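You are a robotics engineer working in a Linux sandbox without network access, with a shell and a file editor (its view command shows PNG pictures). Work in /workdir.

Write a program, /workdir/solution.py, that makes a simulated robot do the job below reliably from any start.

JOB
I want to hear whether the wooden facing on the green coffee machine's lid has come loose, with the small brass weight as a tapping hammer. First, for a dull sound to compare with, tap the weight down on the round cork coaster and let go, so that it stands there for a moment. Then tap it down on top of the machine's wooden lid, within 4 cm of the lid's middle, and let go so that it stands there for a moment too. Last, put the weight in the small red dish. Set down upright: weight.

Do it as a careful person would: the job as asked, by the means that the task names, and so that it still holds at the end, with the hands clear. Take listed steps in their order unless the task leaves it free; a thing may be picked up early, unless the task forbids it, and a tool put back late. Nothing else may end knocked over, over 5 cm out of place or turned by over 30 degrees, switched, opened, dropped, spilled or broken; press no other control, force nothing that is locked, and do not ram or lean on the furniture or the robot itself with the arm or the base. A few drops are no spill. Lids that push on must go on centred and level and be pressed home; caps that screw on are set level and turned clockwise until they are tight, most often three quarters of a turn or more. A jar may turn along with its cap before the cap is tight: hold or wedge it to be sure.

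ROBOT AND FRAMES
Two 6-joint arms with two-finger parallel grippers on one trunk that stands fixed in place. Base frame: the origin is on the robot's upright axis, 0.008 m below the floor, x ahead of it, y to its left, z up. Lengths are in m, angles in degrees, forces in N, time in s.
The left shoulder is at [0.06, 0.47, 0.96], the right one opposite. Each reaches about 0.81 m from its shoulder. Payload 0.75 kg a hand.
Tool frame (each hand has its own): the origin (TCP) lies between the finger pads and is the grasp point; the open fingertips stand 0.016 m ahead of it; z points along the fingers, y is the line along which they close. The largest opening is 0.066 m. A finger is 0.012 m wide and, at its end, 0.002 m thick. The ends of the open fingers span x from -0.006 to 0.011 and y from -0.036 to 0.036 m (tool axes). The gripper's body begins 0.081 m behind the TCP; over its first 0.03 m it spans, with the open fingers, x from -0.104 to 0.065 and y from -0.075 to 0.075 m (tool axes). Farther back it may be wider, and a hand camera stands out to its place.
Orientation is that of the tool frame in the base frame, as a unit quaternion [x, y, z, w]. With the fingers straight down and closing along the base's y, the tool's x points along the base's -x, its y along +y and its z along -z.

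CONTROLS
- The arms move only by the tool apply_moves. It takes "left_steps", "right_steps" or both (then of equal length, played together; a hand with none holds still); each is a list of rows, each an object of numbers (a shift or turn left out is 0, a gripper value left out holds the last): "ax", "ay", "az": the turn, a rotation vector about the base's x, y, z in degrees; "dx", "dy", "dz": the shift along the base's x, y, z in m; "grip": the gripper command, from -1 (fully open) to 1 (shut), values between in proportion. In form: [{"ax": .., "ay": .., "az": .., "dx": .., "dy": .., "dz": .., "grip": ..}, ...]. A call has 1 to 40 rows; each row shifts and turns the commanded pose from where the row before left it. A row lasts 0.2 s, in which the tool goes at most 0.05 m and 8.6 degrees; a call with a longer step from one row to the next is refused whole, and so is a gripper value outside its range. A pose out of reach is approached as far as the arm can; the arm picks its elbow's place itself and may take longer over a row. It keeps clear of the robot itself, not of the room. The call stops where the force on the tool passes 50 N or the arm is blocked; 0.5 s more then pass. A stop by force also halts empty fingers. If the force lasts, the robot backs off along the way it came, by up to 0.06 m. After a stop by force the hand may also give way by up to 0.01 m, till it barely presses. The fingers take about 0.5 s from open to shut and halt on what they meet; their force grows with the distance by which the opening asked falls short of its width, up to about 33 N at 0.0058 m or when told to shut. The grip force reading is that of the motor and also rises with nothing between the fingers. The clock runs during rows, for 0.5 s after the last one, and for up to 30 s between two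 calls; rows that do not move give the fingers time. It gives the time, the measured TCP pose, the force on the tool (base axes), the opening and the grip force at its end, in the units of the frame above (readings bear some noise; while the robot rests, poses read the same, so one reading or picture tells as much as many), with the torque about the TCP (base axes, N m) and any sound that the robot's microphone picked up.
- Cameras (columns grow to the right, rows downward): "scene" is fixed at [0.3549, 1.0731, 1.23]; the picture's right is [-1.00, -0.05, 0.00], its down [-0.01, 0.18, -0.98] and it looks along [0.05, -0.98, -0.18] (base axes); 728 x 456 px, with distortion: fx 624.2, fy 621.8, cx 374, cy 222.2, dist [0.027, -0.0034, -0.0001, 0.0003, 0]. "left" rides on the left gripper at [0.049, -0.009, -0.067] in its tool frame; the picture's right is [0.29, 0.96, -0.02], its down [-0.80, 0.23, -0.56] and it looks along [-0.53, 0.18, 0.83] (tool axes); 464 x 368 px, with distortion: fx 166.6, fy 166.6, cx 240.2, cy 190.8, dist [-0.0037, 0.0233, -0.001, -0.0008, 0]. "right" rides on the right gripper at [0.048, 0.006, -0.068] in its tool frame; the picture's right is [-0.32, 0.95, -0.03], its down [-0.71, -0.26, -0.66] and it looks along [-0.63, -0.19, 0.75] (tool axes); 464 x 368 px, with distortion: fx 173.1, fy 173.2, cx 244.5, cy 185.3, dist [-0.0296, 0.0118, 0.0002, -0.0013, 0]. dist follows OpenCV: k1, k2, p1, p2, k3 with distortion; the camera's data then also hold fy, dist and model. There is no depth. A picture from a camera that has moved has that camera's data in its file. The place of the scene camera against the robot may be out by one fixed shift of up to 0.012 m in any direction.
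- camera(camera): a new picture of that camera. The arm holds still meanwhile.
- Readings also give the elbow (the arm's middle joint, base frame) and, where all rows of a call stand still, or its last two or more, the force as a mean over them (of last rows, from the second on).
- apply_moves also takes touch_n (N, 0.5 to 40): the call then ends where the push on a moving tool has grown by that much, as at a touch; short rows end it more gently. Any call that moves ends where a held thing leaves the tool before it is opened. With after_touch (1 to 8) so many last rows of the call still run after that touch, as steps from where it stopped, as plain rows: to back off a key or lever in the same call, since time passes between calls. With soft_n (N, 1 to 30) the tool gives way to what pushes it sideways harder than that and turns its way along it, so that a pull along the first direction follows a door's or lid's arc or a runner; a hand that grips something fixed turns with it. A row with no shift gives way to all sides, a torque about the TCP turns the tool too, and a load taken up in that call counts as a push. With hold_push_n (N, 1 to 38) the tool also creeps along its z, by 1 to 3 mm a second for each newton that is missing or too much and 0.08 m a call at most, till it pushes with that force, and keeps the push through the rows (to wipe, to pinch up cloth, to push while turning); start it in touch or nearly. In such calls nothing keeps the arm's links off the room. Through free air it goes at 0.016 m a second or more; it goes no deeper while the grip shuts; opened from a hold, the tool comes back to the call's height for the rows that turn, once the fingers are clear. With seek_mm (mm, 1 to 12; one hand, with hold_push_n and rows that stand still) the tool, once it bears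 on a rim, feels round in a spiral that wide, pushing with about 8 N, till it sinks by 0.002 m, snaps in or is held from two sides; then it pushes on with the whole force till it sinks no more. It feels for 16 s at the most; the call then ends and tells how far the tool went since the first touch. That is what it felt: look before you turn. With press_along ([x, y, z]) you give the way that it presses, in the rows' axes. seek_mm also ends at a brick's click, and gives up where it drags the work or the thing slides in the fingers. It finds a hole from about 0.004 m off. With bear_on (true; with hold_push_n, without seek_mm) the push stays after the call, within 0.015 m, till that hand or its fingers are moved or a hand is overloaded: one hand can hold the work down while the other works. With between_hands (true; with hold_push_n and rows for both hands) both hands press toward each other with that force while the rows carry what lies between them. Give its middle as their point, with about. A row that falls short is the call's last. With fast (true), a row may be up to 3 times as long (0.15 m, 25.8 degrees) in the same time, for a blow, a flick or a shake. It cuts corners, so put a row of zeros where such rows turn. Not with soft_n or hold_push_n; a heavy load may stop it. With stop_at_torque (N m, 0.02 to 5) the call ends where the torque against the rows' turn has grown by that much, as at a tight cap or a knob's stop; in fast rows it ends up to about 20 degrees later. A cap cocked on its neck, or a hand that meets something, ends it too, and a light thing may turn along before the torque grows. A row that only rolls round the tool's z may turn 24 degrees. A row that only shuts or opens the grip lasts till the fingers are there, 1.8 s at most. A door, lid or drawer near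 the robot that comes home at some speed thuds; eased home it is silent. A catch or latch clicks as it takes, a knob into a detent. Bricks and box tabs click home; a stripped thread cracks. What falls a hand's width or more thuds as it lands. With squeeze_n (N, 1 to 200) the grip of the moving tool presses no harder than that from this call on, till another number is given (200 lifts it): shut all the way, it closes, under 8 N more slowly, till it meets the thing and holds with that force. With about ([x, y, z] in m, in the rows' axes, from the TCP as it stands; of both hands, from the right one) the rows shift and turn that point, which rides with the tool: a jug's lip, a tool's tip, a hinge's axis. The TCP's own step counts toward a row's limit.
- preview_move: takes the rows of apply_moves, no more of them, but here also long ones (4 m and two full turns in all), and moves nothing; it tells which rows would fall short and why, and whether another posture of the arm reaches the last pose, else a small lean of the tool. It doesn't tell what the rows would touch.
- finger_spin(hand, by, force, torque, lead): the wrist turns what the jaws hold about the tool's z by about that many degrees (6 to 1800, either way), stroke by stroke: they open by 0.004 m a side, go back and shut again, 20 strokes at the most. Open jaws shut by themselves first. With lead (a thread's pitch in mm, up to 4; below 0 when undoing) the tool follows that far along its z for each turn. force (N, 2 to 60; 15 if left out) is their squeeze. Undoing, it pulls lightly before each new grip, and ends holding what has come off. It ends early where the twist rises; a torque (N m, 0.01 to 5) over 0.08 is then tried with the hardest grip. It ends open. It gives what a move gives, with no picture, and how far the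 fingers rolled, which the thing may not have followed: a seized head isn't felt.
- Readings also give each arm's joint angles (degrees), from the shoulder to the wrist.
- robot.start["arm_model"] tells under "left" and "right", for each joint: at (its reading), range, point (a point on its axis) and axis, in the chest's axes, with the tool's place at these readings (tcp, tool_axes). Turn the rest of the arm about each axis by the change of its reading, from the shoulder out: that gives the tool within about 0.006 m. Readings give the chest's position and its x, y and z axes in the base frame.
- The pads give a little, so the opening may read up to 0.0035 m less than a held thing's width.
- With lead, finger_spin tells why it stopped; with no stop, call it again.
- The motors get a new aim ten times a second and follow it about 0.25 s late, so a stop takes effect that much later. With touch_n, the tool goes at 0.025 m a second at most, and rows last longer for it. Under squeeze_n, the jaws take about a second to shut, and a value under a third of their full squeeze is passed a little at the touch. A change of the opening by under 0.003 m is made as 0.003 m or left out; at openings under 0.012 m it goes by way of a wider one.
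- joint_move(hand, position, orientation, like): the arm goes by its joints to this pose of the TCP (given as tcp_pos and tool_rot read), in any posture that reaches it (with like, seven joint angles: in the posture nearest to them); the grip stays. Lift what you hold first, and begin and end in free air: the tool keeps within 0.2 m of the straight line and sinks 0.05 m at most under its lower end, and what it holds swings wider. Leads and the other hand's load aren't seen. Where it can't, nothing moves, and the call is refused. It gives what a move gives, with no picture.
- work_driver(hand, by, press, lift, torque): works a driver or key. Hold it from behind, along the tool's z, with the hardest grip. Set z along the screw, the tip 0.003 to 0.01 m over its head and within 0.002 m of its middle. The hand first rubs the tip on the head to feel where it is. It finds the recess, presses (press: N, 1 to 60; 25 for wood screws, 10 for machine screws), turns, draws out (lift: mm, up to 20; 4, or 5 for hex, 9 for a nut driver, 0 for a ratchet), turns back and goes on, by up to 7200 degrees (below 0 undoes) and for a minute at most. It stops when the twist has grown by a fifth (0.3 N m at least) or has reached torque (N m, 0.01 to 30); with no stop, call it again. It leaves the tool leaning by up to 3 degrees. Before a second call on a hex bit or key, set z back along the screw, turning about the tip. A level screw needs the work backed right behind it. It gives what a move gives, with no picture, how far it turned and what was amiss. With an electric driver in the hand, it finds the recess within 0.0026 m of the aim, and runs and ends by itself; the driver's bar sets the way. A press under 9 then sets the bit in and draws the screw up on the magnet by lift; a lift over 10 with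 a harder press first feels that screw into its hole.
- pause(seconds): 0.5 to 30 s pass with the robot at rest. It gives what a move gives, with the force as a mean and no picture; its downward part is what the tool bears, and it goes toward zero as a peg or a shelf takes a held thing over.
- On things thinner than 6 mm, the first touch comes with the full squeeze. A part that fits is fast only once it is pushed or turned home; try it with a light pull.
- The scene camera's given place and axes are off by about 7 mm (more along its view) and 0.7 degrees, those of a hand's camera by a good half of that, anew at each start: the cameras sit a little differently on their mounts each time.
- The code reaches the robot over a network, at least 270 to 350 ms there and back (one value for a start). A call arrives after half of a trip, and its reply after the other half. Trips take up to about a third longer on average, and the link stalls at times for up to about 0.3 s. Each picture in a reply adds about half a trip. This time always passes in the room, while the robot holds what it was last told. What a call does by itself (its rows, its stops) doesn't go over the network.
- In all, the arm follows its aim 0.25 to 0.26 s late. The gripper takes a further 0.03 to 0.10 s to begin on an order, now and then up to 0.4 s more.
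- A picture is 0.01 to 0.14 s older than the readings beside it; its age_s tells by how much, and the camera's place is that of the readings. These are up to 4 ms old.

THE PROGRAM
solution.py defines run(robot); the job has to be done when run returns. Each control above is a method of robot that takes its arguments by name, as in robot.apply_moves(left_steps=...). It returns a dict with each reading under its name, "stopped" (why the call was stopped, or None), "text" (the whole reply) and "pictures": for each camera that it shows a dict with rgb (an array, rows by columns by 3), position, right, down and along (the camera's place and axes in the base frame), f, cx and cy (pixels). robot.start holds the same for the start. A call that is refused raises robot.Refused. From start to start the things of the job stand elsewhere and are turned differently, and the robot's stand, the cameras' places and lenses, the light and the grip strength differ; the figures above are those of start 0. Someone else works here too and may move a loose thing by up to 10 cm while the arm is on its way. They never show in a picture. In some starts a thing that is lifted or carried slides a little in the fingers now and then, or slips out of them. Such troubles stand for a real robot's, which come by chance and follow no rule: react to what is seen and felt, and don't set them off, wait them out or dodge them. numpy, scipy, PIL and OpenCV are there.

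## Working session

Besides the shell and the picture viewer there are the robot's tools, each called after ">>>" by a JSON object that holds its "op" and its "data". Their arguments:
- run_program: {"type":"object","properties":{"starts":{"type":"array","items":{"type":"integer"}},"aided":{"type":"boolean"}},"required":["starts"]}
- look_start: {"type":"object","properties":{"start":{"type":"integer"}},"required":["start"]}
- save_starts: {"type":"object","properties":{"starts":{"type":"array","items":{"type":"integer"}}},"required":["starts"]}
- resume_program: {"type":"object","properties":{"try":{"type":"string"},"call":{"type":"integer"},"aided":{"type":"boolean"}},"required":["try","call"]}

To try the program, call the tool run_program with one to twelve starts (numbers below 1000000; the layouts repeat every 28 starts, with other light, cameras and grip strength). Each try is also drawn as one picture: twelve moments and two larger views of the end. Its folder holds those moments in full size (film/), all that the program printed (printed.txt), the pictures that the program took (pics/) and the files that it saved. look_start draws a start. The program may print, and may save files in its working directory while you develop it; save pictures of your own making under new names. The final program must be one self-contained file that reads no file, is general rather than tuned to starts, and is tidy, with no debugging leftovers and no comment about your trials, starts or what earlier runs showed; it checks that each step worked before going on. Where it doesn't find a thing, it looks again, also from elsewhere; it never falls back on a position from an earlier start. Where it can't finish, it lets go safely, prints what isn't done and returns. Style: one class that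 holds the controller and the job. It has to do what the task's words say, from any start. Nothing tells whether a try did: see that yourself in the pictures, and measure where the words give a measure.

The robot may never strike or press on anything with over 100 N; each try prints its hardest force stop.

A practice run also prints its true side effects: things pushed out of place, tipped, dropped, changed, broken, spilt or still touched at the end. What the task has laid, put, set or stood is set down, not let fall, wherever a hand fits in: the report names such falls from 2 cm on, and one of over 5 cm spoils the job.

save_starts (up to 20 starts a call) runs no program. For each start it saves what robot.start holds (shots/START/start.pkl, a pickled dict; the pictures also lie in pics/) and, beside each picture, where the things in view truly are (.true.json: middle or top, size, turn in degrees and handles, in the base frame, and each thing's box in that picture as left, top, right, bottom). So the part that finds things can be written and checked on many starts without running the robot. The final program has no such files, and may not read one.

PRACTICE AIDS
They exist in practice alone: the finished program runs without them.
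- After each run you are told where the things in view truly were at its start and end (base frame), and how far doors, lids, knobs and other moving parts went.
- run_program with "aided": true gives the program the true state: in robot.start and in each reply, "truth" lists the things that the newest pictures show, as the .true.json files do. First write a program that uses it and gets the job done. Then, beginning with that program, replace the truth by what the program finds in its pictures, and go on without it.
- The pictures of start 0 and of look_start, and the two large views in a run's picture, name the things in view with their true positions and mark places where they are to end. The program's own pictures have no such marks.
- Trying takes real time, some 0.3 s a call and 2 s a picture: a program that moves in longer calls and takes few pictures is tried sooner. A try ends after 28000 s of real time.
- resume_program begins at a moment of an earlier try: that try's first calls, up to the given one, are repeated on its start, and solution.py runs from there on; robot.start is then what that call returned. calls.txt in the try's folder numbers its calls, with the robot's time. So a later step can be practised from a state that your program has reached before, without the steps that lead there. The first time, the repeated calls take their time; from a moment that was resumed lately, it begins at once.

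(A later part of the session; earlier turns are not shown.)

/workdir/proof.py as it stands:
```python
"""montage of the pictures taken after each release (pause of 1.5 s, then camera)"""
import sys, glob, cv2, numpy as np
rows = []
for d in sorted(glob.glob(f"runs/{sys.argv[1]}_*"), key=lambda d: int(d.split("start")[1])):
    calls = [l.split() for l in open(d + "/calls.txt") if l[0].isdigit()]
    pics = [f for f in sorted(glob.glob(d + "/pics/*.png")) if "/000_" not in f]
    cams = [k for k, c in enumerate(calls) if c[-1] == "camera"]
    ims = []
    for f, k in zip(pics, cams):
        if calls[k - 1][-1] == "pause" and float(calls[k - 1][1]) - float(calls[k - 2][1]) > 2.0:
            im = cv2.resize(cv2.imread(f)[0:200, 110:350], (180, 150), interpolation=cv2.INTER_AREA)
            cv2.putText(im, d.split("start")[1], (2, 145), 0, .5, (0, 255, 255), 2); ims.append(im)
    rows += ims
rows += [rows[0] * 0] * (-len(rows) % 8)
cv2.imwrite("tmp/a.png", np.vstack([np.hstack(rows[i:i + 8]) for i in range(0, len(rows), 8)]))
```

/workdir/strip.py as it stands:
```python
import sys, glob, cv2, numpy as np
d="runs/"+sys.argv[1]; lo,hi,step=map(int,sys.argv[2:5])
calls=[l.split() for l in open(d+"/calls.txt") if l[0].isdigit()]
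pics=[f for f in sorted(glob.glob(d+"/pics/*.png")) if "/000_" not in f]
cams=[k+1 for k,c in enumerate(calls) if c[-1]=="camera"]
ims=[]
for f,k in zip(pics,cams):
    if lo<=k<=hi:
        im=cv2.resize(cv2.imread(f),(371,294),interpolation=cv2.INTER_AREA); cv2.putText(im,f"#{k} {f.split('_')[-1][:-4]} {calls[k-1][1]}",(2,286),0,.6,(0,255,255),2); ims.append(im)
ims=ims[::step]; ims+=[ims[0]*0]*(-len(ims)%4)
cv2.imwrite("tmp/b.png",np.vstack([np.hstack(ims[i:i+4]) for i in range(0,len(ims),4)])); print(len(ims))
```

View /workdir/runs/021_start109/film.png

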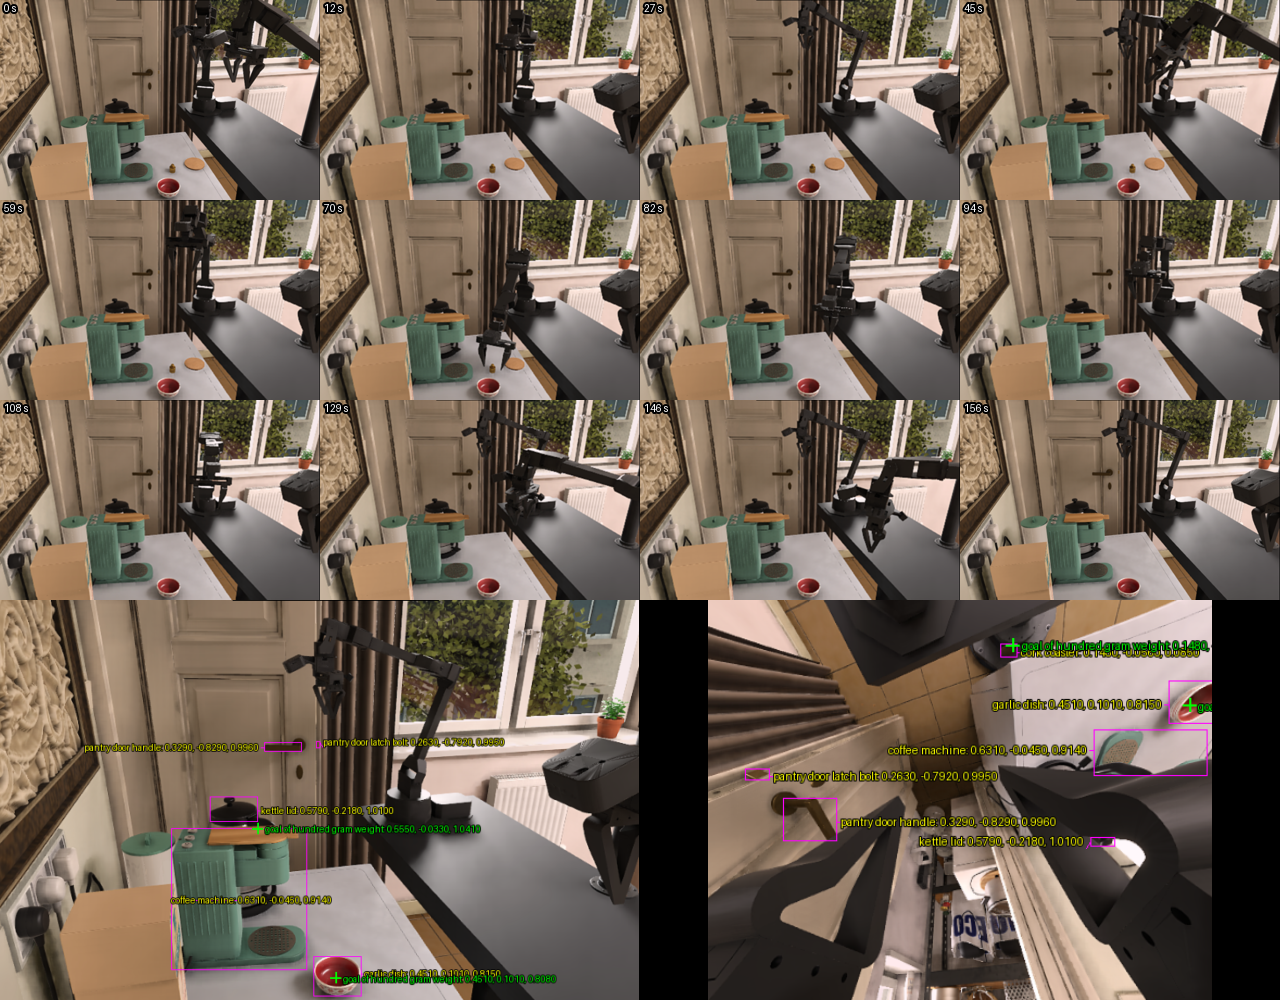

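View /workdir/tmp/a.png

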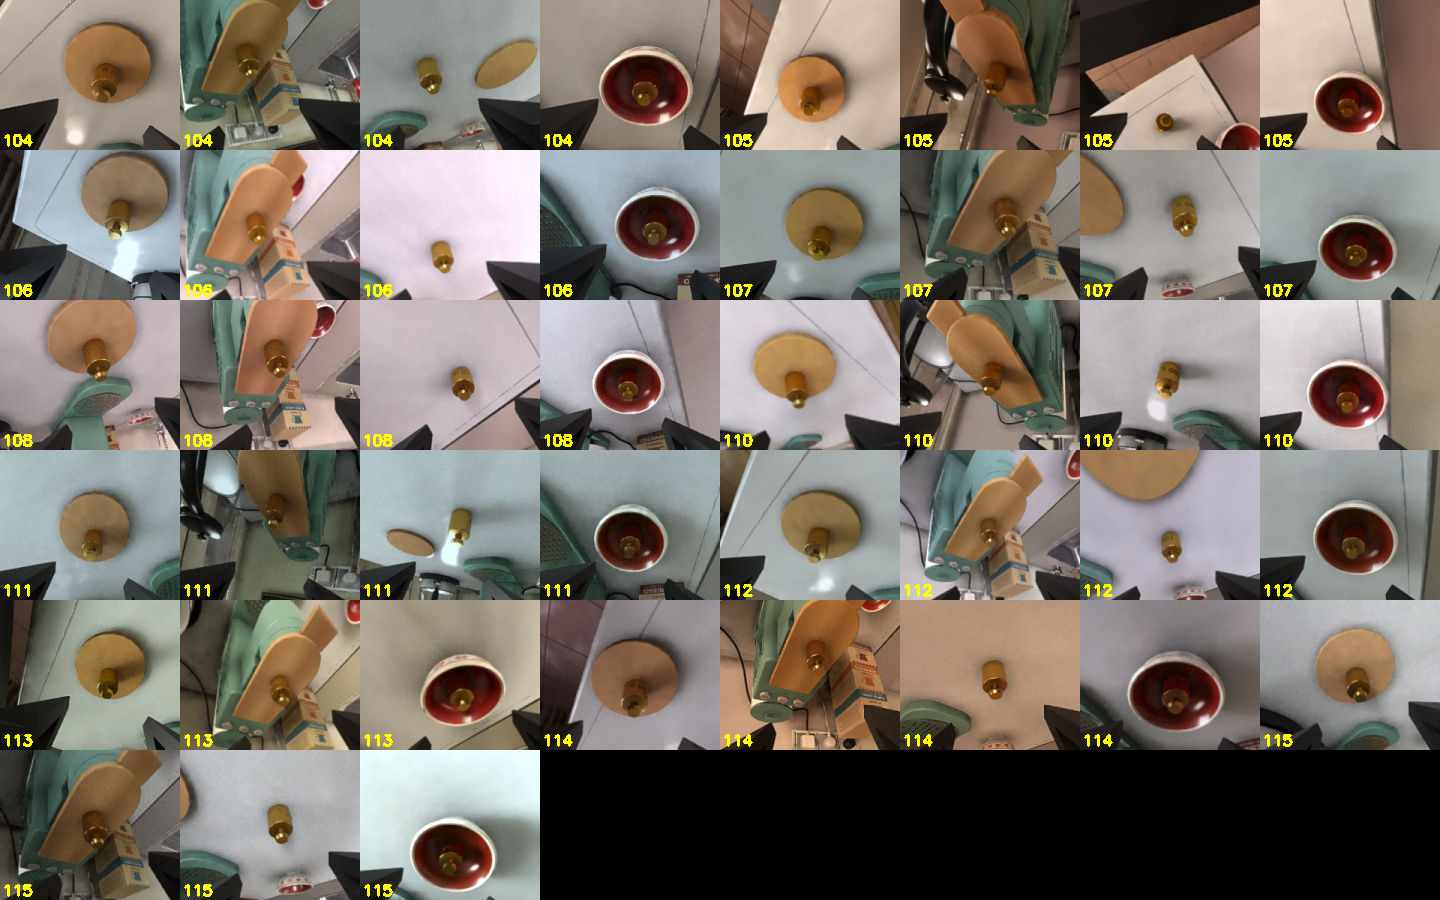

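>>> {"op": "run_program", "data": {"starts": [116,117,118,119,120,121,122,123,124,125,126,127], "aided": false}}

```text
start 116: the program ran to its end; ended at 452 s after 267 calls; force stops 0; side effects: none; picture: runs/022_start116/film.png
truly, at the start (base frame, m): hundred gram weight middle [0.307, -0.006, 0.805], turned -163.0 degrees; cork coaster middle [0.342, -0.11, 0.792], turned -128.0 degrees; coffee machine middle [0.615, 0.028, 0.903], turned -94.0 degrees; garlic dish middle [0.525, 0.214, 0.805], turned 87.0 degrees; pantry door latch bolt middle [0.337, -0.741, 0.983], slid to -0.0 (shut 0.0, open 0.012); capsule lid middle [0.55, 0.032, 1.021], turned to -0.0 degrees (shut 0.0, open 85.0); pantry door handle middle [0.406, -0.771, 0.983], turned to -0.0 degrees (shut 0.0, open 38.0); coffee machine power button middle [0.657, 0.054, 1.02], slid to -0.0 (shut 0.0, open 0.003); coffee machine espresso button middle [0.655, 0.025, 1.02], slid to -0.0 (shut 0.0, open 0.003)
truly, at the end (base frame, m): hundred gram weight middle [0.526, 0.213, 0.811], turned 118.0 degrees; cork coaster middle [0.342, -0.11, 0.792], turned -128.0 degrees; coffee machine middle [0.615, 0.028, 0.903], turned -94.0 degrees; garlic dish middle [0.525, 0.214, 0.805], turned 87.0 degrees; pantry door latch bolt middle [0.337, -0.741, 0.983], slid to -0.0 (shut 0.0, open 0.012); pantry door handle middle [0.406, -0.771, 0.983], turned to -0.0 degrees (shut 0.0, open 38.0)
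truly, parts that move: pantry door latch bolt slides from 0 (shut) to 12 (open) mm: -0 at the start, -0 to -0 on the way, -0 at the end; capsule lid turns from 0 (shut) to 85 (open) degrees: -0 at the start, -0 to -0 on the way, -0 at the end; pantry door handle turns from 0 (shut) to 38 (open) degrees: -0 at the start, -0 to -0 on the way, -0 at the end; coffee machine power button slides from 0 (shut) to 3 (open) mm: -0 at the start, -0 to -0 on the way, -0 at the end; coffee machine espresso button slides from 0 (shut) to 3 (open) mm: -0 at the start, -0 to -0 on the way, -0 at the end; kettle lid turns from 0 (shut) to 82 (open) degrees: -0 at the start, -0 to -0 on the way, -0 at the end; kettle switch turns from 0 (shut) to 14 (open) degrees: 0 at the start, 0 to 0 on the way, 0 at the end; coffee machine lungo button slides from 0 (shut) to 3 (open) mm: -0 at the start, -0 to -0 on the way, -0 at the end
Set down and let go: coaster.
Set down and let go: lid.
The weight slipped out of the fingers.
The weight slipped out of the fingers.
Set down and let go: dish.

start 117: the program ran to its end; ended at 455 s after 266 calls; force stops 0; side effects: none; picture: runs/022_start117/film.png
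truly, at the start (base frame, m): hundred gram weight middle [0.416, 0.065, 0.791], turned -160.0 degrees; cork coaster middle [0.405, -0.053, 0.778], turned -82.0 degrees; coffee machine middle [0.638, -0.044, 0.889], turned -102.0 degrees; garlic dish middle [0.38, 0.175, 0.792], turned 158.0 degrees; pantry door latch bolt middle [0.253, -0.759, 0.968], slid to -0.0 (shut 0.0, open 0.012); pantry door handle middle [0.317, -0.798, 0.968], turned to -0.0 degrees (shut 0.0, open 38.0); capsule lid middle [0.575, -0.03, 1.006], turned to -0.0 degrees (shut 0.0, open 85.0); kettle lid middle [0.581, -0.211, 0.982], turned to -0.0 degrees (shut 0.0, open 82.0); dishwasher programme dial middle [0.274, 0.201, 0.72], turned to 0.0 degrees (shut 0.0, open 120.0)
truly, at the end (base frame, m): hundred gram weight middle [0.381, 0.174, 0.798], turned 24.0 degrees; cork coaster middle [0.405, -0.054, 0.778], turned -82.0 degrees; coffee machine middle [0.638, -0.044, 0.889], turned -102.0 degrees; garlic dish middle [0.379, 0.175, 0.792], turned 158.0 degrees; pantry door latch bolt middle [0.253, -0.759, 0.968], slid to -0.0 (shut 0.0, open 0.012); pantry door handle middle [0.317, -0.798, 0.968], turned to -0.0 degrees (shut 0.0, open 38.0); kettle lid middle [0.581, -0.211, 0.982], turned to -0.0 degrees (shut 0.0, open 82.0)
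truly, parts that move: pantry door latch bolt slides from 0 (shut) to 12 (open) mm: -0 at the start, -0 to -0 on the way, -0 at the end; pantry door handle turns from 0 (shut) to 38 (open) degrees: -0 at the start, -0 to -0 on the way, -0 at the end; capsule lid turns from 0 (shut) to 85 (open) degrees: -0 at the start, -0 to -0 on the way, -0 at the end; kettle lid turns from 0 (shut) to 82 (open) degrees: -0 at the start, -0 to -0 on the way, -0 at the end; dishwasher programme dial turns from 0 (shut) to 120 (open) degrees: 0 at the start, 0 to 0 on the way, 0 at the end; kettle switch turns from 0 (shut) to 14 (open) degrees: 0 at the start, 0 to 0 on the way, 0 at the end; coffee machine lungo button slides from 0 (shut) to 3 (open) mm: -0 at the start, -0 to -0 on the way, -0 at the end; coffee machine espresso button slides from 0 (shut) to 3 (open) mm: -0 at the start, -0 to -0 on the way, -0 at the end
The weight slipped out of the fingers.
The weight slipped out of the fingers.
Set down and let go: coaster.
Set down and let go: lid.
Set down and let go: dish.

start 118: the program ran to its end; ended at 296 s after 172 calls; force stops 0; side effects: none; picture: runs/022_start118/film.png
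truly, at the start (base frame, m): hundred gram weight middle [0.295, 0.127, 0.812], turned 71.0 degrees; cork coaster middle [0.297, -0.12, 0.799], turned -169.0 degrees; coffee machine middle [0.6, -0.075, 0.912], turned -104.0 degrees; garlic dish middle [0.527, 0.189, 0.813], turned -60.0 degrees; kettle lid middle [0.536, -0.243, 1.006], turned to -0.0 degrees (shut 0.0, open 82.0); capsule lid middle [0.537, -0.059, 1.03], turned to -0.0 degrees (shut 0.0, open 85.0); pantry door latch bolt middle [0.182, -0.787, 0.991], slid to -0.0 (shut 0.0, open 0.012); pantry door handle middle [0.245, -0.829, 0.992], turned to -0.0 degrees (shut 0.0, open 38.0); glass kettle middle [0.519, -0.217, 0.912], turned 125.0 degrees
truly, at the end (base frame, m): hundred gram weight middle [0.528, 0.189, 0.819], turned 86.0 degrees; cork coaster middle [0.297, -0.12, 0.799], turned -169.0 degrees; coffee machine middle [0.6, -0.075, 0.912], turned -104.0 degrees; garlic dish middle [0.526, 0.189, 0.813], turned -60.0 degrees; kettle lid middle [0.536, -0.243, 1.006], turned to -0.0 degrees (shut 0.0, open 82.0); pantry door latch bolt middle [0.182, -0.787, 0.991], slid to -0.0 (shut 0.0, open 0.012); pantry door handle middle [0.245, -0.829, 0.992], turned to -0.0 degrees (shut 0.0, open 38.0)
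truly, parts that move: kettle lid turns from 0 (shut) to 82 (open) degrees: -0 at the start, -0 to -0 on the way, -0 at the end; capsule lid turns from 0 (shut) to 85 (open) degrees: -0 at the start, -0 to -0 on the way, -0 at the end; pantry door latch bolt slides from 0 (shut) to 12 (open) mm: -0 at the start, -0 to -0 on the way, -0 at the end; pantry door handle turns from 0 (shut) to 38 (open) degrees: -0 at the start, -0 to -0 on the way, -0 at the end; coffee machine lungo button slides from 0 (shut) to 3 (open) mm: -0 at the start, -0 to -0 on the way, -0 at the end; kettle switch turns from 0 (shut) to 14 (open) degrees: 0 at the start, 0 to 0 on the way, 0 at the end; coffee machine espresso button slides from 0 (shut) to 3 (open) mm: -0 at the start, -0 to -0 on the way, -0 at the end; coffee machine power button slides from 0 (shut) to 3 (open) mm: -0 at the start, -0 to -0 on the way, -0 at the end
Set down and let go: coaster.
Set down and let go: lid.
Set down and let go: dish.

start 119: the program ran to its end; ended at 305 s after 178 calls; force stops 0; side effects: none; picture: runs/022_start119/film.png
truly, at the start (base frame, m): hundred gram weight middle [0.339, 0.024, 0.793], turned -55.0 degrees; cork coaster middle [0.338, -0.104, 0.78], turned -7.0 degrees; coffee machine middle [0.598, 0.017, 0.89], turned -88.0 degrees; garlic dish middle [0.368, 0.149, 0.793], turned 172.0 degrees; capsule lid middle [0.534, 0.015, 1.007], turned to -0.0 degrees (shut 0.0, open 85.0); kettle lid middle [0.597, -0.196, 0.983], turned to -0.0 degrees (shut 0.0, open 82.0); coffee machine power button middle [0.637, 0.046, 1.006], slid to -0.0 (shut 0.0, open 0.003); coffee machine lungo button middle [0.638, -0.011, 1.006], slid to -0.0 (shut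 0.0, open 0.003); coffee machine espresso button middle [0.638, 0.018, 1.006], slid to -0.0 (shut 0.0, open 0.003); kettle switch middle [0.527, -0.126, 0.812], turned to 0.0 degrees (shut 0.0, open 14.0); dishwasher programme dial middle [0.237, 0.17, 0.722], turned to 0.0 degrees (shut 0.0, open 120.0)
truly, at the end (base frame, m): hundred gram weight middle [0.368, 0.148, 0.799], turned -52.0 degrees; cork coaster middle [0.339, -0.102, 0.78], turned -7.0 degrees; coffee machine middle [0.598, 0.017, 0.89], turned -88.0 degrees; garlic dish middle [0.369, 0.147, 0.793], turned 172.0 degrees; pantry door latch bolt middle [0.347, -0.783, 0.969], slid to -0.0 (shut 0.0, open 0.012); pantry door handle middle [0.415, -0.812, 0.969], turned to -0.0 degrees (shut 0.0, open 38.0); kettle lid middle [0.597, -0.196, 0.983], turned to -0.0 degrees (shut 0.0, open 82.0)
truly, parts that move: capsule lid turns from 0 (shut) to 85 (open) degrees: -0 at the start, -0 to -0 on the way, -0 at the end; kettle lid turns from 0 (shut) to 82 (open) degrees: -0 at the start, -0 to -0 on the way, -0 at the end; coffee machine power button slides from 0 (shut) to 3 (open) mm: -0 at the start, -0 to -0 on the way, -0 at the end; coffee machine lungo button slides from 0 (shut) to 3 (open) mm: -0 at the start, -0 to -0 on the way, -0 at the end; coffee machine espresso button slides from 0 (shut) to 3 (open) mm: -0 at the start, -0 to -0 on the way, -0 at the end; kettle switch turns from 0 (shut) to 14 (open) degrees: 0 at the start, 0 to 0 on the way, 0 at the end; dishwasher programme dial turns from 0 (shut) to 120 (open) degrees: 0 at the start, 0 to 0 on the way, 0 at the end; tap spout turns from 0 (shut) to 60 (open) degrees: 0 at the start, 0 to 0 on the way, 0 at the end
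Set down and let go: coaster.
Set down and let go: lid.
Set down and let go: dish.

start 120: the program ran to its end; ended at 392 s after 231 calls; force stops 0; side effects: none; picture: runs/022_start120/film.png
truly, at the start (base frame, m): hundred gram weight middle [0.349, 0.028, 0.804], turned 89.0 degrees; cork coaster middle [0.257, 0.049, 0.791], turned -61.0 degrees; coffee machine middle [0.573, -0.053, 0.902], turned -96.0 degrees; garlic dish middle [0.395, 0.16, 0.804], turned 44.0 degrees; capsule lid middle [0.509, -0.046, 1.019], turned to -0.0 degrees (shut 0.0, open 85.0); kettle lid middle [0.534, -0.225, 0.996], turned to -0.0 degrees (shut 0.0, open 82.0); coffee machine lungo button middle [0.61, -0.085, 1.018], slid to -0.0 (shut 0.0, open 0.003); coffee machine espresso button middle [0.613, -0.057, 1.018], slid to -0.0 (shut 0.0, open 0.003); coffee machine power button middle [0.616, -0.028, 1.018], slid to -0.0 (shut 0.0, open 0.003); kettle switch middle [0.467, -0.153, 0.823], turned to 0.0 degrees (shut 0.0, open 14.0); sealed box of medium roast capsules middle [0.679, 0.166, 0.994], turned -89.0 degrees; glass kettle middle [0.513, -0.203, 0.902], turned 133.0 degrees; water tank lid middle [0.68, -0.064, 1.013], turned -89.0 degrees
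truly, at the end (base frame, m): hundred gram weight middle [0.398, 0.158, 0.81], turned 130.0 degrees; cork coaster middle [0.257, 0.049, 0.791], turned -60.0 degrees; coffee machine middle [0.573, -0.053, 0.902], turned -96.0 degrees; garlic dish middle [0.396, 0.16, 0.804], turned 44.0 degrees; kettle lid middle [0.534, -0.225, 0.996], turned to -0.0 degrees (shut 0.0, open 82.0); pantry door latch bolt middle [0.262, -0.806, 0.981], slid to -0.0 (shut 0.0, open 0.012); tap spout middle [0.635, 0.668, 1.041], turned to 0.0 degrees (shut 0.0, open 60.0); pantry door handle middle [0.33, -0.838, 0.982], turned to -0.0 degrees (shut 0.0, open 38.0)
truly, parts that move: capsule lid turns from 0 (shut) to 85 (open) degrees: -0 at the start, -0 to -0 on the way, -0 at the end; kettle lid turns from 0 (shut) to 82 (open) degrees: -0 at the start, -0 to -0 on the way, -0 at the end; coffee machine lungo button slides from 0 (shut) to 3 (open) mm: -0 at the start, -0 to -0 on the way, -0 at the end; coffee machine espresso button slides from 0 (shut) to 3 (open) mm: -0 at the start, -0 to -0 on the way, -0 at the end; coffee machine power button slides from 0 (shut) to 3 (open) mm: -0 at the start, -0 to -0 on the way, -0 at the end; kettle switch turns from 0 (shut) to 14 (open) degrees: 0 at the start, 0 to 0 on the way, 0 at the end; tap spout turns from 0 (shut) to 60 (open) degrees: 0 at the start, 0 to 0 on the way, 0 at the end; pantry light switch turns from -5 (shut) to 5 (open) degrees: -5 at the start, -5 to -5 on the way, -5 at the end
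Set down and let go: coaster.
The weight slipped out of the fingers.
Set down and let go: lid.
The weight slipped out of the fingers.
Set down and let go: dish.

start 121: the program ran to its end; ended at 627 s after 373 calls; force stops 0; side effects: none; picture: runs/022_start121/film.png
truly, at the start (base frame, m): hundred gram weight middle [0.366, 0.013, 0.837], turned 2.0 degrees; cork coaster middle [0.386, -0.179, 0.824], turned -85.0 degrees; coffee machine middle [0.621, -0.067, 0.939], turned -101.0 degrees; garlic dish middle [0.519, 0.161, 0.838], turned 155.0 degrees; kettle lid middle [0.566, -0.243, 1.036], turned to -0.0 degrees (shut 0.0, open 82.0); pantry door latch bolt middle [0.238, -0.822, 1.021], slid to -0.0 (shut 0.0, open 0.013); pantry door handle middle [0.305, -0.861, 1.022], turned to -0.0 degrees (shut 0.0, open 38.0); glass kettle middle [0.547, -0.218, 0.939], turned 129.0 degrees
truly, at the end (base frame, m): hundred gram weight middle [0.516, 0.161, 0.844], turned -75.0 degrees; cork coaster middle [0.384, -0.179, 0.824], turned -85.0 degrees; coffee machine middle [0.621, -0.067, 0.939], turned -101.0 degrees; garlic dish middle [0.519, 0.16, 0.838], turned 154.0 degrees; kettle lid middle [0.566, -0.243, 1.036], turned to -0.0 degrees (shut 0.0, open 82.0); pantry door latch bolt middle [0.238, -0.822, 1.021], slid to -0.0 (shut 0.0, open 0.013); pantry door handle middle [0.305, -0.861, 1.022], turned to -0.0 degrees (shut 0.0, open 38.0); glass kettle middle [0.547, -0.218, 0.939], turned 129.0 degrees
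truly, parts that move: kettle lid turns from 0 (shut) to 82 (open) degrees: -0 at the start, -0 to -0 on the way, -0 at the end; pantry door latch bolt slides from 0 (shut) to 13 (open) mm: -0 at the start, -0 to -0 on the way, -0 at the end; pantry door handle turns from 0 (shut) to 38 (open) degrees: -0 at the start, -0 to -0 on the way, -0 at the end; capsule lid turns from 0 (shut) to 85 (open) degrees: -0 at the start, -0 to -0 on the way, -0 at the end; kettle switch turns from 0 (shut) to 14 (open) degrees: 0 at the start, 0 to 0 on the way, 0 at the end; coffee machine lungo button slides from 0 (shut) to 3 (open) mm: -0 at the start, -0 to -0 on the way, -0 at the end; coffee machine espresso button slides from 0 (shut) to 3 (open) mm: -0 at the start, -0 to -0 on the way, -0 at the end; coffee machine power button slides from 0 (shut) to 3 (open) mm: -0 at the start, -0 to -0 on the way, -0 at the end
The weight slipped out of the fingers.
The weight slipped out of the fingers.
The weight slipped out of the fingers.
Set down and let go: coaster.
Set down and let go: lid.
The weight slipped out of the fingers.
Set down and let go: dish.

start 122: the program ran to its end; ended at 294 s after 174 calls; force stops 0; side effects: none; picture: runs/022_start122/film.png
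truly, at the start (base frame, m): hundred gram weight middle [0.326, 0.122, 0.816], turned 22.0 degrees; cork coaster middle [0.337, -0.059, 0.803], turned 102.0 degrees; coffee machine middle [0.627, -0.075, 0.917], turned -99.0 degrees; garlic dish middle [0.557, 0.1, 0.817], turned -28.0 degrees; kettle lid middle [0.577, -0.249, 1.013], turned to -0.0 degrees (shut 0.0, open 82.0); pantry door latch bolt middle [0.267, -0.828, 0.998], slid to -0.0 (shut 0.0, open 0.012); capsule lid middle [0.562, -0.064, 1.037], turned to -0.0 degrees (shut 0.0, open 85.0); pantry door handle middle [0.334, -0.865, 0.998], turned to -0.0 degrees (shut 0.0, open 38.0)
truly, at the end (base frame, m): hundred gram weight middle [0.554, 0.103, 0.823], turned 22.0 degrees; cork coaster middle [0.337, -0.059, 0.803], turned 102.0 degrees; coffee machine middle [0.627, -0.075, 0.917], turned -99.0 degrees; garlic dish middle [0.555, 0.103, 0.817], turned -28.0 degrees; kettle lid middle [0.577, -0.249, 1.013], turned to -0.0 degrees (shut 0.0, open 82.0); pantry door latch bolt middle [0.267, -0.828, 0.998], slid to -0.0 (shut 0.0, open 0.012); pantry door handle middle [0.334, -0.865, 0.998], turned to -0.0 degrees (shut 0.0, open 38.0)
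truly, parts that move: kettle lid turns from 0 (shut) to 82 (open) degrees: -0 at the start, -0 to -0 on the way, -0 at the end; pantry door latch bolt slides from 0 (shut) to 12 (open) mm: -0 at the start, -0 to -0 on the way, -0 at the end; capsule lid turns from 0 (shut) to 85 (open) degrees: -0 at the start, -0 to -0 on the way, -0 at the end; pantry door handle turns from 0 (shut) to 38 (open) degrees: -0 at the start, -0 to -0 on the way, -0 at the end; kettle switch turns from 0 (shut) to 14 (open) degrees: 0 at the start, 0 to 0 on the way, 0 at the end; coffee machine lungo button slides from 0 (shut) to 3 (open) mm: -0 at the start, -0 to -0 on the way, -0 at the end; coffee machine espresso button slides from 0 (shut) to 3 (open) mm: -0 at the start, -0 to -0 on the way, -0 at the end; coffee machine power button slides from 0 (shut) to 3 (open) mm: -0 at the start, -0 to -0 on the way, -0 at the end
Set down and let go: coaster.
Set down and let go: lid.
Set down and let go: dish.

start 123: the program ran to its end; ended at 415 s after 234 calls; force stops 0; side effects: none; picture: runs/022_start123/film.png
truly, at the start (base frame, m): hundred gram weight middle [0.295, 0.094, 0.811], turned -41.0 degrees; cork coaster middle [0.28, -0.026, 0.798], turned 129.0 degrees; coffee machine middle [0.582, -0.06, 0.911], turned -96.0 degrees; garlic dish middle [0.522, 0.146, 0.812], turned 97.0 degrees; capsule lid middle [0.517, -0.053, 1.029], turned to -0.0 degrees (shut 0.0, open 85.0); kettle lid middle [0.541, -0.234, 1.005], turned to -0.0 degrees (shut 0.0, open 82.0); pantry door latch bolt middle [0.264, -0.821, 0.99], slid to -0.0 (shut 0.0, open 0.012); pantry door handle middle [0.332, -0.854, 0.991], turned to -0.0 degrees (shut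 0.0, open 38.0); coffee machine power button middle [0.625, -0.036, 1.028], slid to -0.0 (shut 0.0, open 0.003); coffee machine espresso button middle [0.621, -0.065, 1.028], slid to -0.0 (shut 0.0, open 0.003); glass kettle middle [0.52, -0.212, 0.911], turned 133.0 degrees
truly, at the end (base frame, m): hundred gram weight middle [0.523, 0.145, 0.818], turned 122.0 degrees; cork coaster middle [0.28, -0.026, 0.798], turned 129.0 degrees; coffee machine middle [0.582, -0.06, 0.911], turned -96.0 degrees; garlic dish middle [0.521, 0.146, 0.812], turned 97.0 degrees; pantry door latch bolt middle [0.264, -0.821, 0.99], slid to -0.0 (shut 0.0, open 0.012); pantry door handle middle [0.332, -0.854, 0.991], turned to -0.0 degrees (shut 0.0, open 38.0)
truly, parts that move: capsule lid turns from 0 (shut) to 85 (open) degrees: -0 at the start, -0 to -0 on the way, -0 at the end; kettle lid turns from 0 (shut) to 82 (open) degrees: -0 at the start, -0 to -0 on the way, -0 at the end; pantry door latch bolt slides from 0 (shut) to 12 (open) mm: -0 at the start, -0 to -0 on the way, -0 at the end; pantry door handle turns from 0 (shut) to 38 (open) degrees: -0 at the start, -0 to -0 on the way, -0 at the end; coffee machine power button slides from 0 (shut) to 3 (open) mm: -0 at the start, -0 to -0 on the way, -0 at the end; coffee machine espresso button slides from 0 (shut) to 3 (open) mm: -0 at the start, -0 to -0 on the way, -0 at the end; tap spout turns from 0 (shut) to 60 (open) degrees: 0 at the start, 0 to 0 on the way, 0 at the end; coffee machine lungo button slides from 0 (shut) to 3 (open) mm: -0 at the start, -0 to -0 on the way, -0 at the end
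The weight slipped out of the fingers.
Set down and let go: coaster.
Set down and let go: lid.
Set down and let go: dish.

start 124: the program ran to its end; ended at 264 s after 162 calls; force stops 0; side effects: none; picture: runs/022_start124/film.png
truly, at the start (base frame, m): hundred gram weight middle [0.331, 0.149, 0.845], turned 95.0 degrees; cork coaster middle [0.358, -0.069, 0.832], turned -35.0 degrees; coffee machine middle [0.65, 0.006, 0.949], turned -101.0 degrees; garlic dish middle [0.599, 0.176, 0.846], turned 40.0 degrees; pantry door latch bolt middle [0.253, -0.752, 1.032], slid to -0.0 (shut 0.0, open 0.013); pantry door handle middle [0.32, -0.792, 1.032], turned to -0.0 degrees (shut 0.0, open 38.0); dishwasher power button middle [0.274, 0.308, 0.773], slid to -0.0 (shut 0.0, open 0.003); kettle lid middle [0.592, -0.171, 1.047], turned to -0.0 degrees (shut 0.0, open 82.0); dishwasher programme dial middle [0.264, 0.26, 0.771], turned to 0.0 degrees (shut 0.0, open 120.0)
truly, at the end (base frame, m): hundred gram weight middle [0.601, 0.175, 0.852], turned 104.0 degrees; cork coaster middle [0.436, -0.033, 0.832], turned -35.0 degrees; coffee machine middle [0.65, 0.006, 0.949], turned -101.0 degrees; garlic dish middle [0.599, 0.176, 0.846], turned 40.0 degrees; pantry door latch bolt middle [0.253, -0.752, 1.032], slid to -0.0 (shut 0.0, open 0.013); pantry door handle middle [0.32, -0.792, 1.032], turned to -0.0 degrees (shut 0.0, open 38.0); kettle lid middle [0.592, -0.171, 1.047], turned to -0.0 degrees (shut 0.0, open 82.0)
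truly, parts that move: pantry door latch bolt slides from 0 (shut) to 13 (open) mm: -0 at the start, -0 to -0 on the way, -0 at the end; pantry door handle turns from 0 (shut) to 38 (open) degrees: -0 at the start, -0 to -0 on the way, -0 at the end; dishwasher power button slides from 0 (shut) to 3 (open) mm: -0 at the start, -0 to -0 on the way, -0 at the end; kettle lid turns from 0 (shut) to 82 (open) degrees: -0 at the start, -0 to -0 on the way, -0 at the end; dishwasher programme dial turns from 0 (shut) to 120 (open) degrees: 0 at the start, 0 to 0 on the way, 0 at the end; capsule lid turns from 0 (shut) to 85 (open) degrees: -0 at the start, -0 to -0 on the way, -0 at the end; kettle switch turns from 0 (shut) to 14 (open) degrees: 0 at the start, 0 to 0 on the way, 0 at the end; coffee machine lungo button slides from 0 (shut) to 3 (open) mm: -0 at the start, -0 to -0 on the way, -0 at the end
Set down and let go: coaster.
Set down and let go: lid.
Set down and let go: dish.

start 125: the program ran to its end; ended at 443 s after 278 calls; force stops 0; side effects: none; picture: runs/022_start125/film.png
truly, at the start (base frame, m): hundred gram weight middle [0.424, -0.007, 0.805], turned 61.0 degrees; cork coaster middle [0.375, -0.216, 0.792], turned -51.0 degrees; coffee machine middle [0.623, -0.125, 0.903], turned -102.0 degrees; garlic dish middle [0.351, 0.118, 0.805], turned -154.0 degrees; capsule lid middle [0.56, -0.112, 1.02], turned to -0.0 degrees (shut 0.0, open 85.0); kettle lid middle [0.567, -0.293, 0.997], turned to -0.0 degrees (shut 0.0, open 82.0); coffee machine lungo button middle [0.656, -0.161, 1.02], slid to -0.0 (shut 0.0, open 0.003); coffee machine espresso button middle [0.662, -0.133, 1.02], slid to -0.0 (shut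 0.0, open 0.003); kettle switch middle [0.507, -0.214, 0.824], turned to 0.0 degrees (shut 0.0, open 14.0); coffee machine power button middle [0.668, -0.104, 1.02], slid to -0.0 (shut 0.0, open 0.003)
truly, at the end (base frame, m): hundred gram weight middle [0.354, 0.117, 0.811], turned 2.0 degrees; cork coaster middle [0.376, -0.216, 0.792], turned -51.0 degrees; coffee machine middle [0.623, -0.125, 0.903], turned -102.0 degrees; garlic dish middle [0.352, 0.119, 0.805], turned -153.0 degrees; kettle lid middle [0.567, -0.293, 0.997], turned to -0.0 degrees (shut 0.0, open 82.0); pantry door latch bolt middle [0.24, -0.845, 0.982], slid to -0.0 (shut 0.0, open 0.012)
truly, parts that move: capsule lid turns from 0 (shut) to 85 (open) degrees: -0 at the start, -0 to -0 on the way, -0 at the end; kettle lid turns from 0 (shut) to 82 (open) degrees: -0 at the start, -0 to -0 on the way, -0 at the end; coffee machine lungo button slides from 0 (shut) to 3 (open) mm: -0 at the start, -0 to -0 on the way, -0 at the end; coffee machine espresso button slides from 0 (shut) to 3 (open) mm: -0 at the start, -0 to -0 on the way, -0 at the end; kettle switch turns from 0 (shut) to 14 (open) degrees: 0 at the start, 0 to 0 on the way, 0 at the end; coffee machine power button slides from 0 (shut) to 3 (open) mm: -0 at the start, -0 to -0 on the way, -0 at the end; pantry door latch bolt slides from 0 (shut) to 12 (open) mm: -0 at the start, -0 to -0 on the way, -0 at the end; dishwasher power button slides from 0 (shut) to 3 (open) mm: -0 at the start, -0 to -0 on the way, -0 at the end
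Set down and let go: coaster.
Set down and let go: lid.
The weight slipped out of the fingers.
The weight slipped out of the fingers.
Set down and let go: dish.

start 126: the program ran to its end; ended at 328 s after 198 calls; force stops 0; side effects: none; picture: runs/022_start126/film.png
truly, at the start (base frame, m): hundred gram weight middle [0.289, 0.077, 0.816], turned 55.0 degrees; cork coaster middle [0.309, -0.091, 0.803], turned 173.0 degrees; coffee machine middle [0.617, 0.037, 0.915], turned -93.0 degrees; garlic dish middle [0.55, 0.184, 0.816], turned 114.0 degrees; pantry door latch bolt middle [0.338, -0.742, 0.995], slid to -0.0 (shut 0.0, open 0.012); capsule lid middle [0.551, 0.041, 1.034], turned to -0.0 degrees (shut 0.0, open 85.0); pantry door handle middle [0.408, -0.771, 0.996], turned to -0.0 degrees (shut 0.0, open 38.0); coffee machine power button middle [0.659, 0.064, 1.034], slid to -0.0 (shut 0.0, open 0.003); coffee machine espresso button middle [0.657, 0.034, 1.034], slid to -0.0 (shut 0.0, open 0.003); coffee machine lungo button middle [0.655, 0.005, 1.034], slid to -0.0 (shut 0.0, open 0.003)
truly, at the end (base frame, m): hundred gram weight middle [0.55, 0.183, 0.822], turned 90.0 degrees; cork coaster middle [0.309, -0.091, 0.803], turned 173.0 degrees; coffee machine middle [0.617, 0.037, 0.915], turned -93.0 degrees; garlic dish middle [0.55, 0.185, 0.816], turned 114.0 degrees; pantry door latch bolt middle [0.338, -0.742, 0.995], slid to -0.0 (shut 0.0, open 0.012); pantry door handle middle [0.408, -0.771, 0.996], turned to -0.0 degrees (shut 0.0, open 38.0)
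truly, parts that move: pantry door latch bolt slides from 0 (shut) to 12 (open) mm: -0 at the start, -0 to -0 on the way, -0 at the end; capsule lid turns from 0 (shut) to 85 (open) degrees: -0 at the start, -0 to -0 on the way, -0 at the end; pantry door handle turns from 0 (shut) to 38 (open) degrees: -0 at the start, -0 to -0 on the way, -0 at the end; coffee machine power button slides from 0 (shut) to 3 (open) mm: -0 at the start, -0 to -0 on the way, -0 at the end; coffee machine espresso button slides from 0 (shut) to 3 (open) mm: -0 at the start, -0 to -0 on the way, -0 at the end; coffee machine lungo button slides from 0 (shut) to 3 (open) mm: -0 at the start, -0 to -0 on the way, -0 at the end; kettle lid turns from 0 (shut) to 82 (open) degrees: -0 at the start, -0 to -0 on the way, -0 at the end; kettle switch turns from 0 (shut) to 14 (open) degrees: 0 at the start, 0 to 0 on the way, 0 at the end
The weight slipped out of the fingers.
Set down and let go: coaster.
Set down and let go: lid.
Set down and let go: dish.

start 127: the program ran to its end; ended at 291 s after 177 calls; force stops 0; side effects: none; picture: runs/022_start127/film.png
truly, at the start (base frame, m): hundred gram weight middle [0.338, 0.119, 0.843], turned 167.0 degrees; cork coaster middle [0.394, -0.056, 0.83], turned 44.0 degrees; coffee machine middle [0.66, -0.103, 0.946], turned -91.0 degrees; garlic dish middle [0.574, 0.064, 0.844], turned 107.0 degrees; kettle lid middle [0.635, -0.286, 1.043], turned to -0.0 degrees (shut 0.0, open 82.0); tap spout middle [0.658, 0.652, 1.09], turned to 0.0 degrees (shut 0.0, open 60.0)
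truly, at the end (base frame, m): hundred gram weight middle [0.575, 0.062, 0.85], turned -178.0 degrees; cork coaster middle [0.395, -0.056, 0.83], turned 44.0 degrees; coffee machine middle [0.66, -0.103, 0.946], turned -91.0 degrees; garlic dish middle [0.574, 0.064, 0.844], turned 107.0 degrees; kettle lid middle [0.635, -0.286, 1.043], turned to -0.0 degrees (shut 0.0, open 82.0)
truly, parts that move: kettle lid turns from 0 (shut) to 82 (open) degrees: -0 at the start, -0 to -0 on the way, -0 at the end; tap spout turns from 0 (shut) to 60 (open) degrees: 0 at the start, 0 to 0 on the way, 0 at the end; capsule lid turns from 0 (shut) to 85 (open) degrees: -0 at the start, -0 to -0 on the way, -0 at the end; kettle switch turns from 0 (shut) to 14 (open) degrees: 0 at the start, 0 to 0 on the way, 0 at the end; coffee machine lungo button slides from 0 (shut) to 3 (open) mm: -0 at the start, -0 to -0 on the way, -0 at the end; coffee machine espresso button slides from 0 (shut) to 3 (open) mm: -0 at the start, -0 to -0 on the way, -0 at the end; coffee machine power button slides from 0 (shut) to 3 (open) mm: -0 at the start, -0 to -0 on the way, -0 at the end; dishwasher programme dial turns from 0 (shut) to 120 (open) degrees: 0 at the start, 0 to 0 on the way, 0 at the end
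Set down and let go: coaster.
Set down and let go: lid.
Set down and let go: dish.
```

```bash
cd /workdir && md5sum solution.py runs/021_start104/solution.py runs/022_start127/solution.py && cp src.py src_v9.py && python3 proof.py 022 && python3 strip.py 022_start124 24 62 1
echo "--- slips"; for d in runs/021_* runs/022_*; do n=$(grep -c slipped $d/printed.txt); [ $n -gt 0 ] && echo -n "${d#runs/}:$n "; done; echo; cat runs/021_*/printed.txt runs/022_*/printed.txt | grep -c slipped
echo "--- stops other than slips"; for d in runs/021_* runs/022_*; do n=$(( $(grep -c "joint_move" $d/calls.txt) - 2 - $(grep -c slipped $d/printed.txt) )); [ $n -ne 0 ] && echo -n "${d#runs/}:$n "; done; echo
echo "--- leftovers"; grep -n "open(\|pickle\|truth\|note\|imwrite\|imread" solution.py; grep -n "^import\|^from\|^class\|^def \|print(" solution.py
```

```text
cff95a368daafe4bca72c56eea2a1b45  solution.py
cff95a368daafe4bca72c56eea2a1b45  runs/021_start104/solution.py
cff95a368daafe4bca72c56eea2a1b45  runs/022_start127/solution.py
12
--- slips
021_start105:2 021_start106:1 021_start109:1 022_start116:2 022_start117:2 022_start120:2 022_start121:4 022_start123:1 022_start125:2 022_start126:1 
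18
--- stops other than slips

--- leftovers
8:from collections import namedtuple
9:from itertools import cycle
10:from types import SimpleNamespace
12:import cv2
13:import numpy as np
14:from scipy.ndimage import map_coordinates
15:from scipy.spatial.transform import Rotation
23:def turn(vector):
27:def turn_between(first, second):
31:def wrap(angle):
35:def unit(vectors):
39:def grid(*axes):
43:def rings(radius, *heights, count=32):
48:def ramp(value, low, high):
52:def sample(image, pixels, outside=0.0):
59:def tints(colour):
65:def box_distance(points, low, high):
137:class Unfinished(Exception):
141:class NoWay(Unfinished):
145:class TapTest:
887:                print("The weight slipped out of the fingers.")
1078:                print(f"Set down and let go: {steps.pop(0)}.")
1080:            print(f"Not done: {', '.join(steps)} ({trouble}).")
1086:            print(f"The hands are not parked ({trouble}).")
1089:def run(robot):
```

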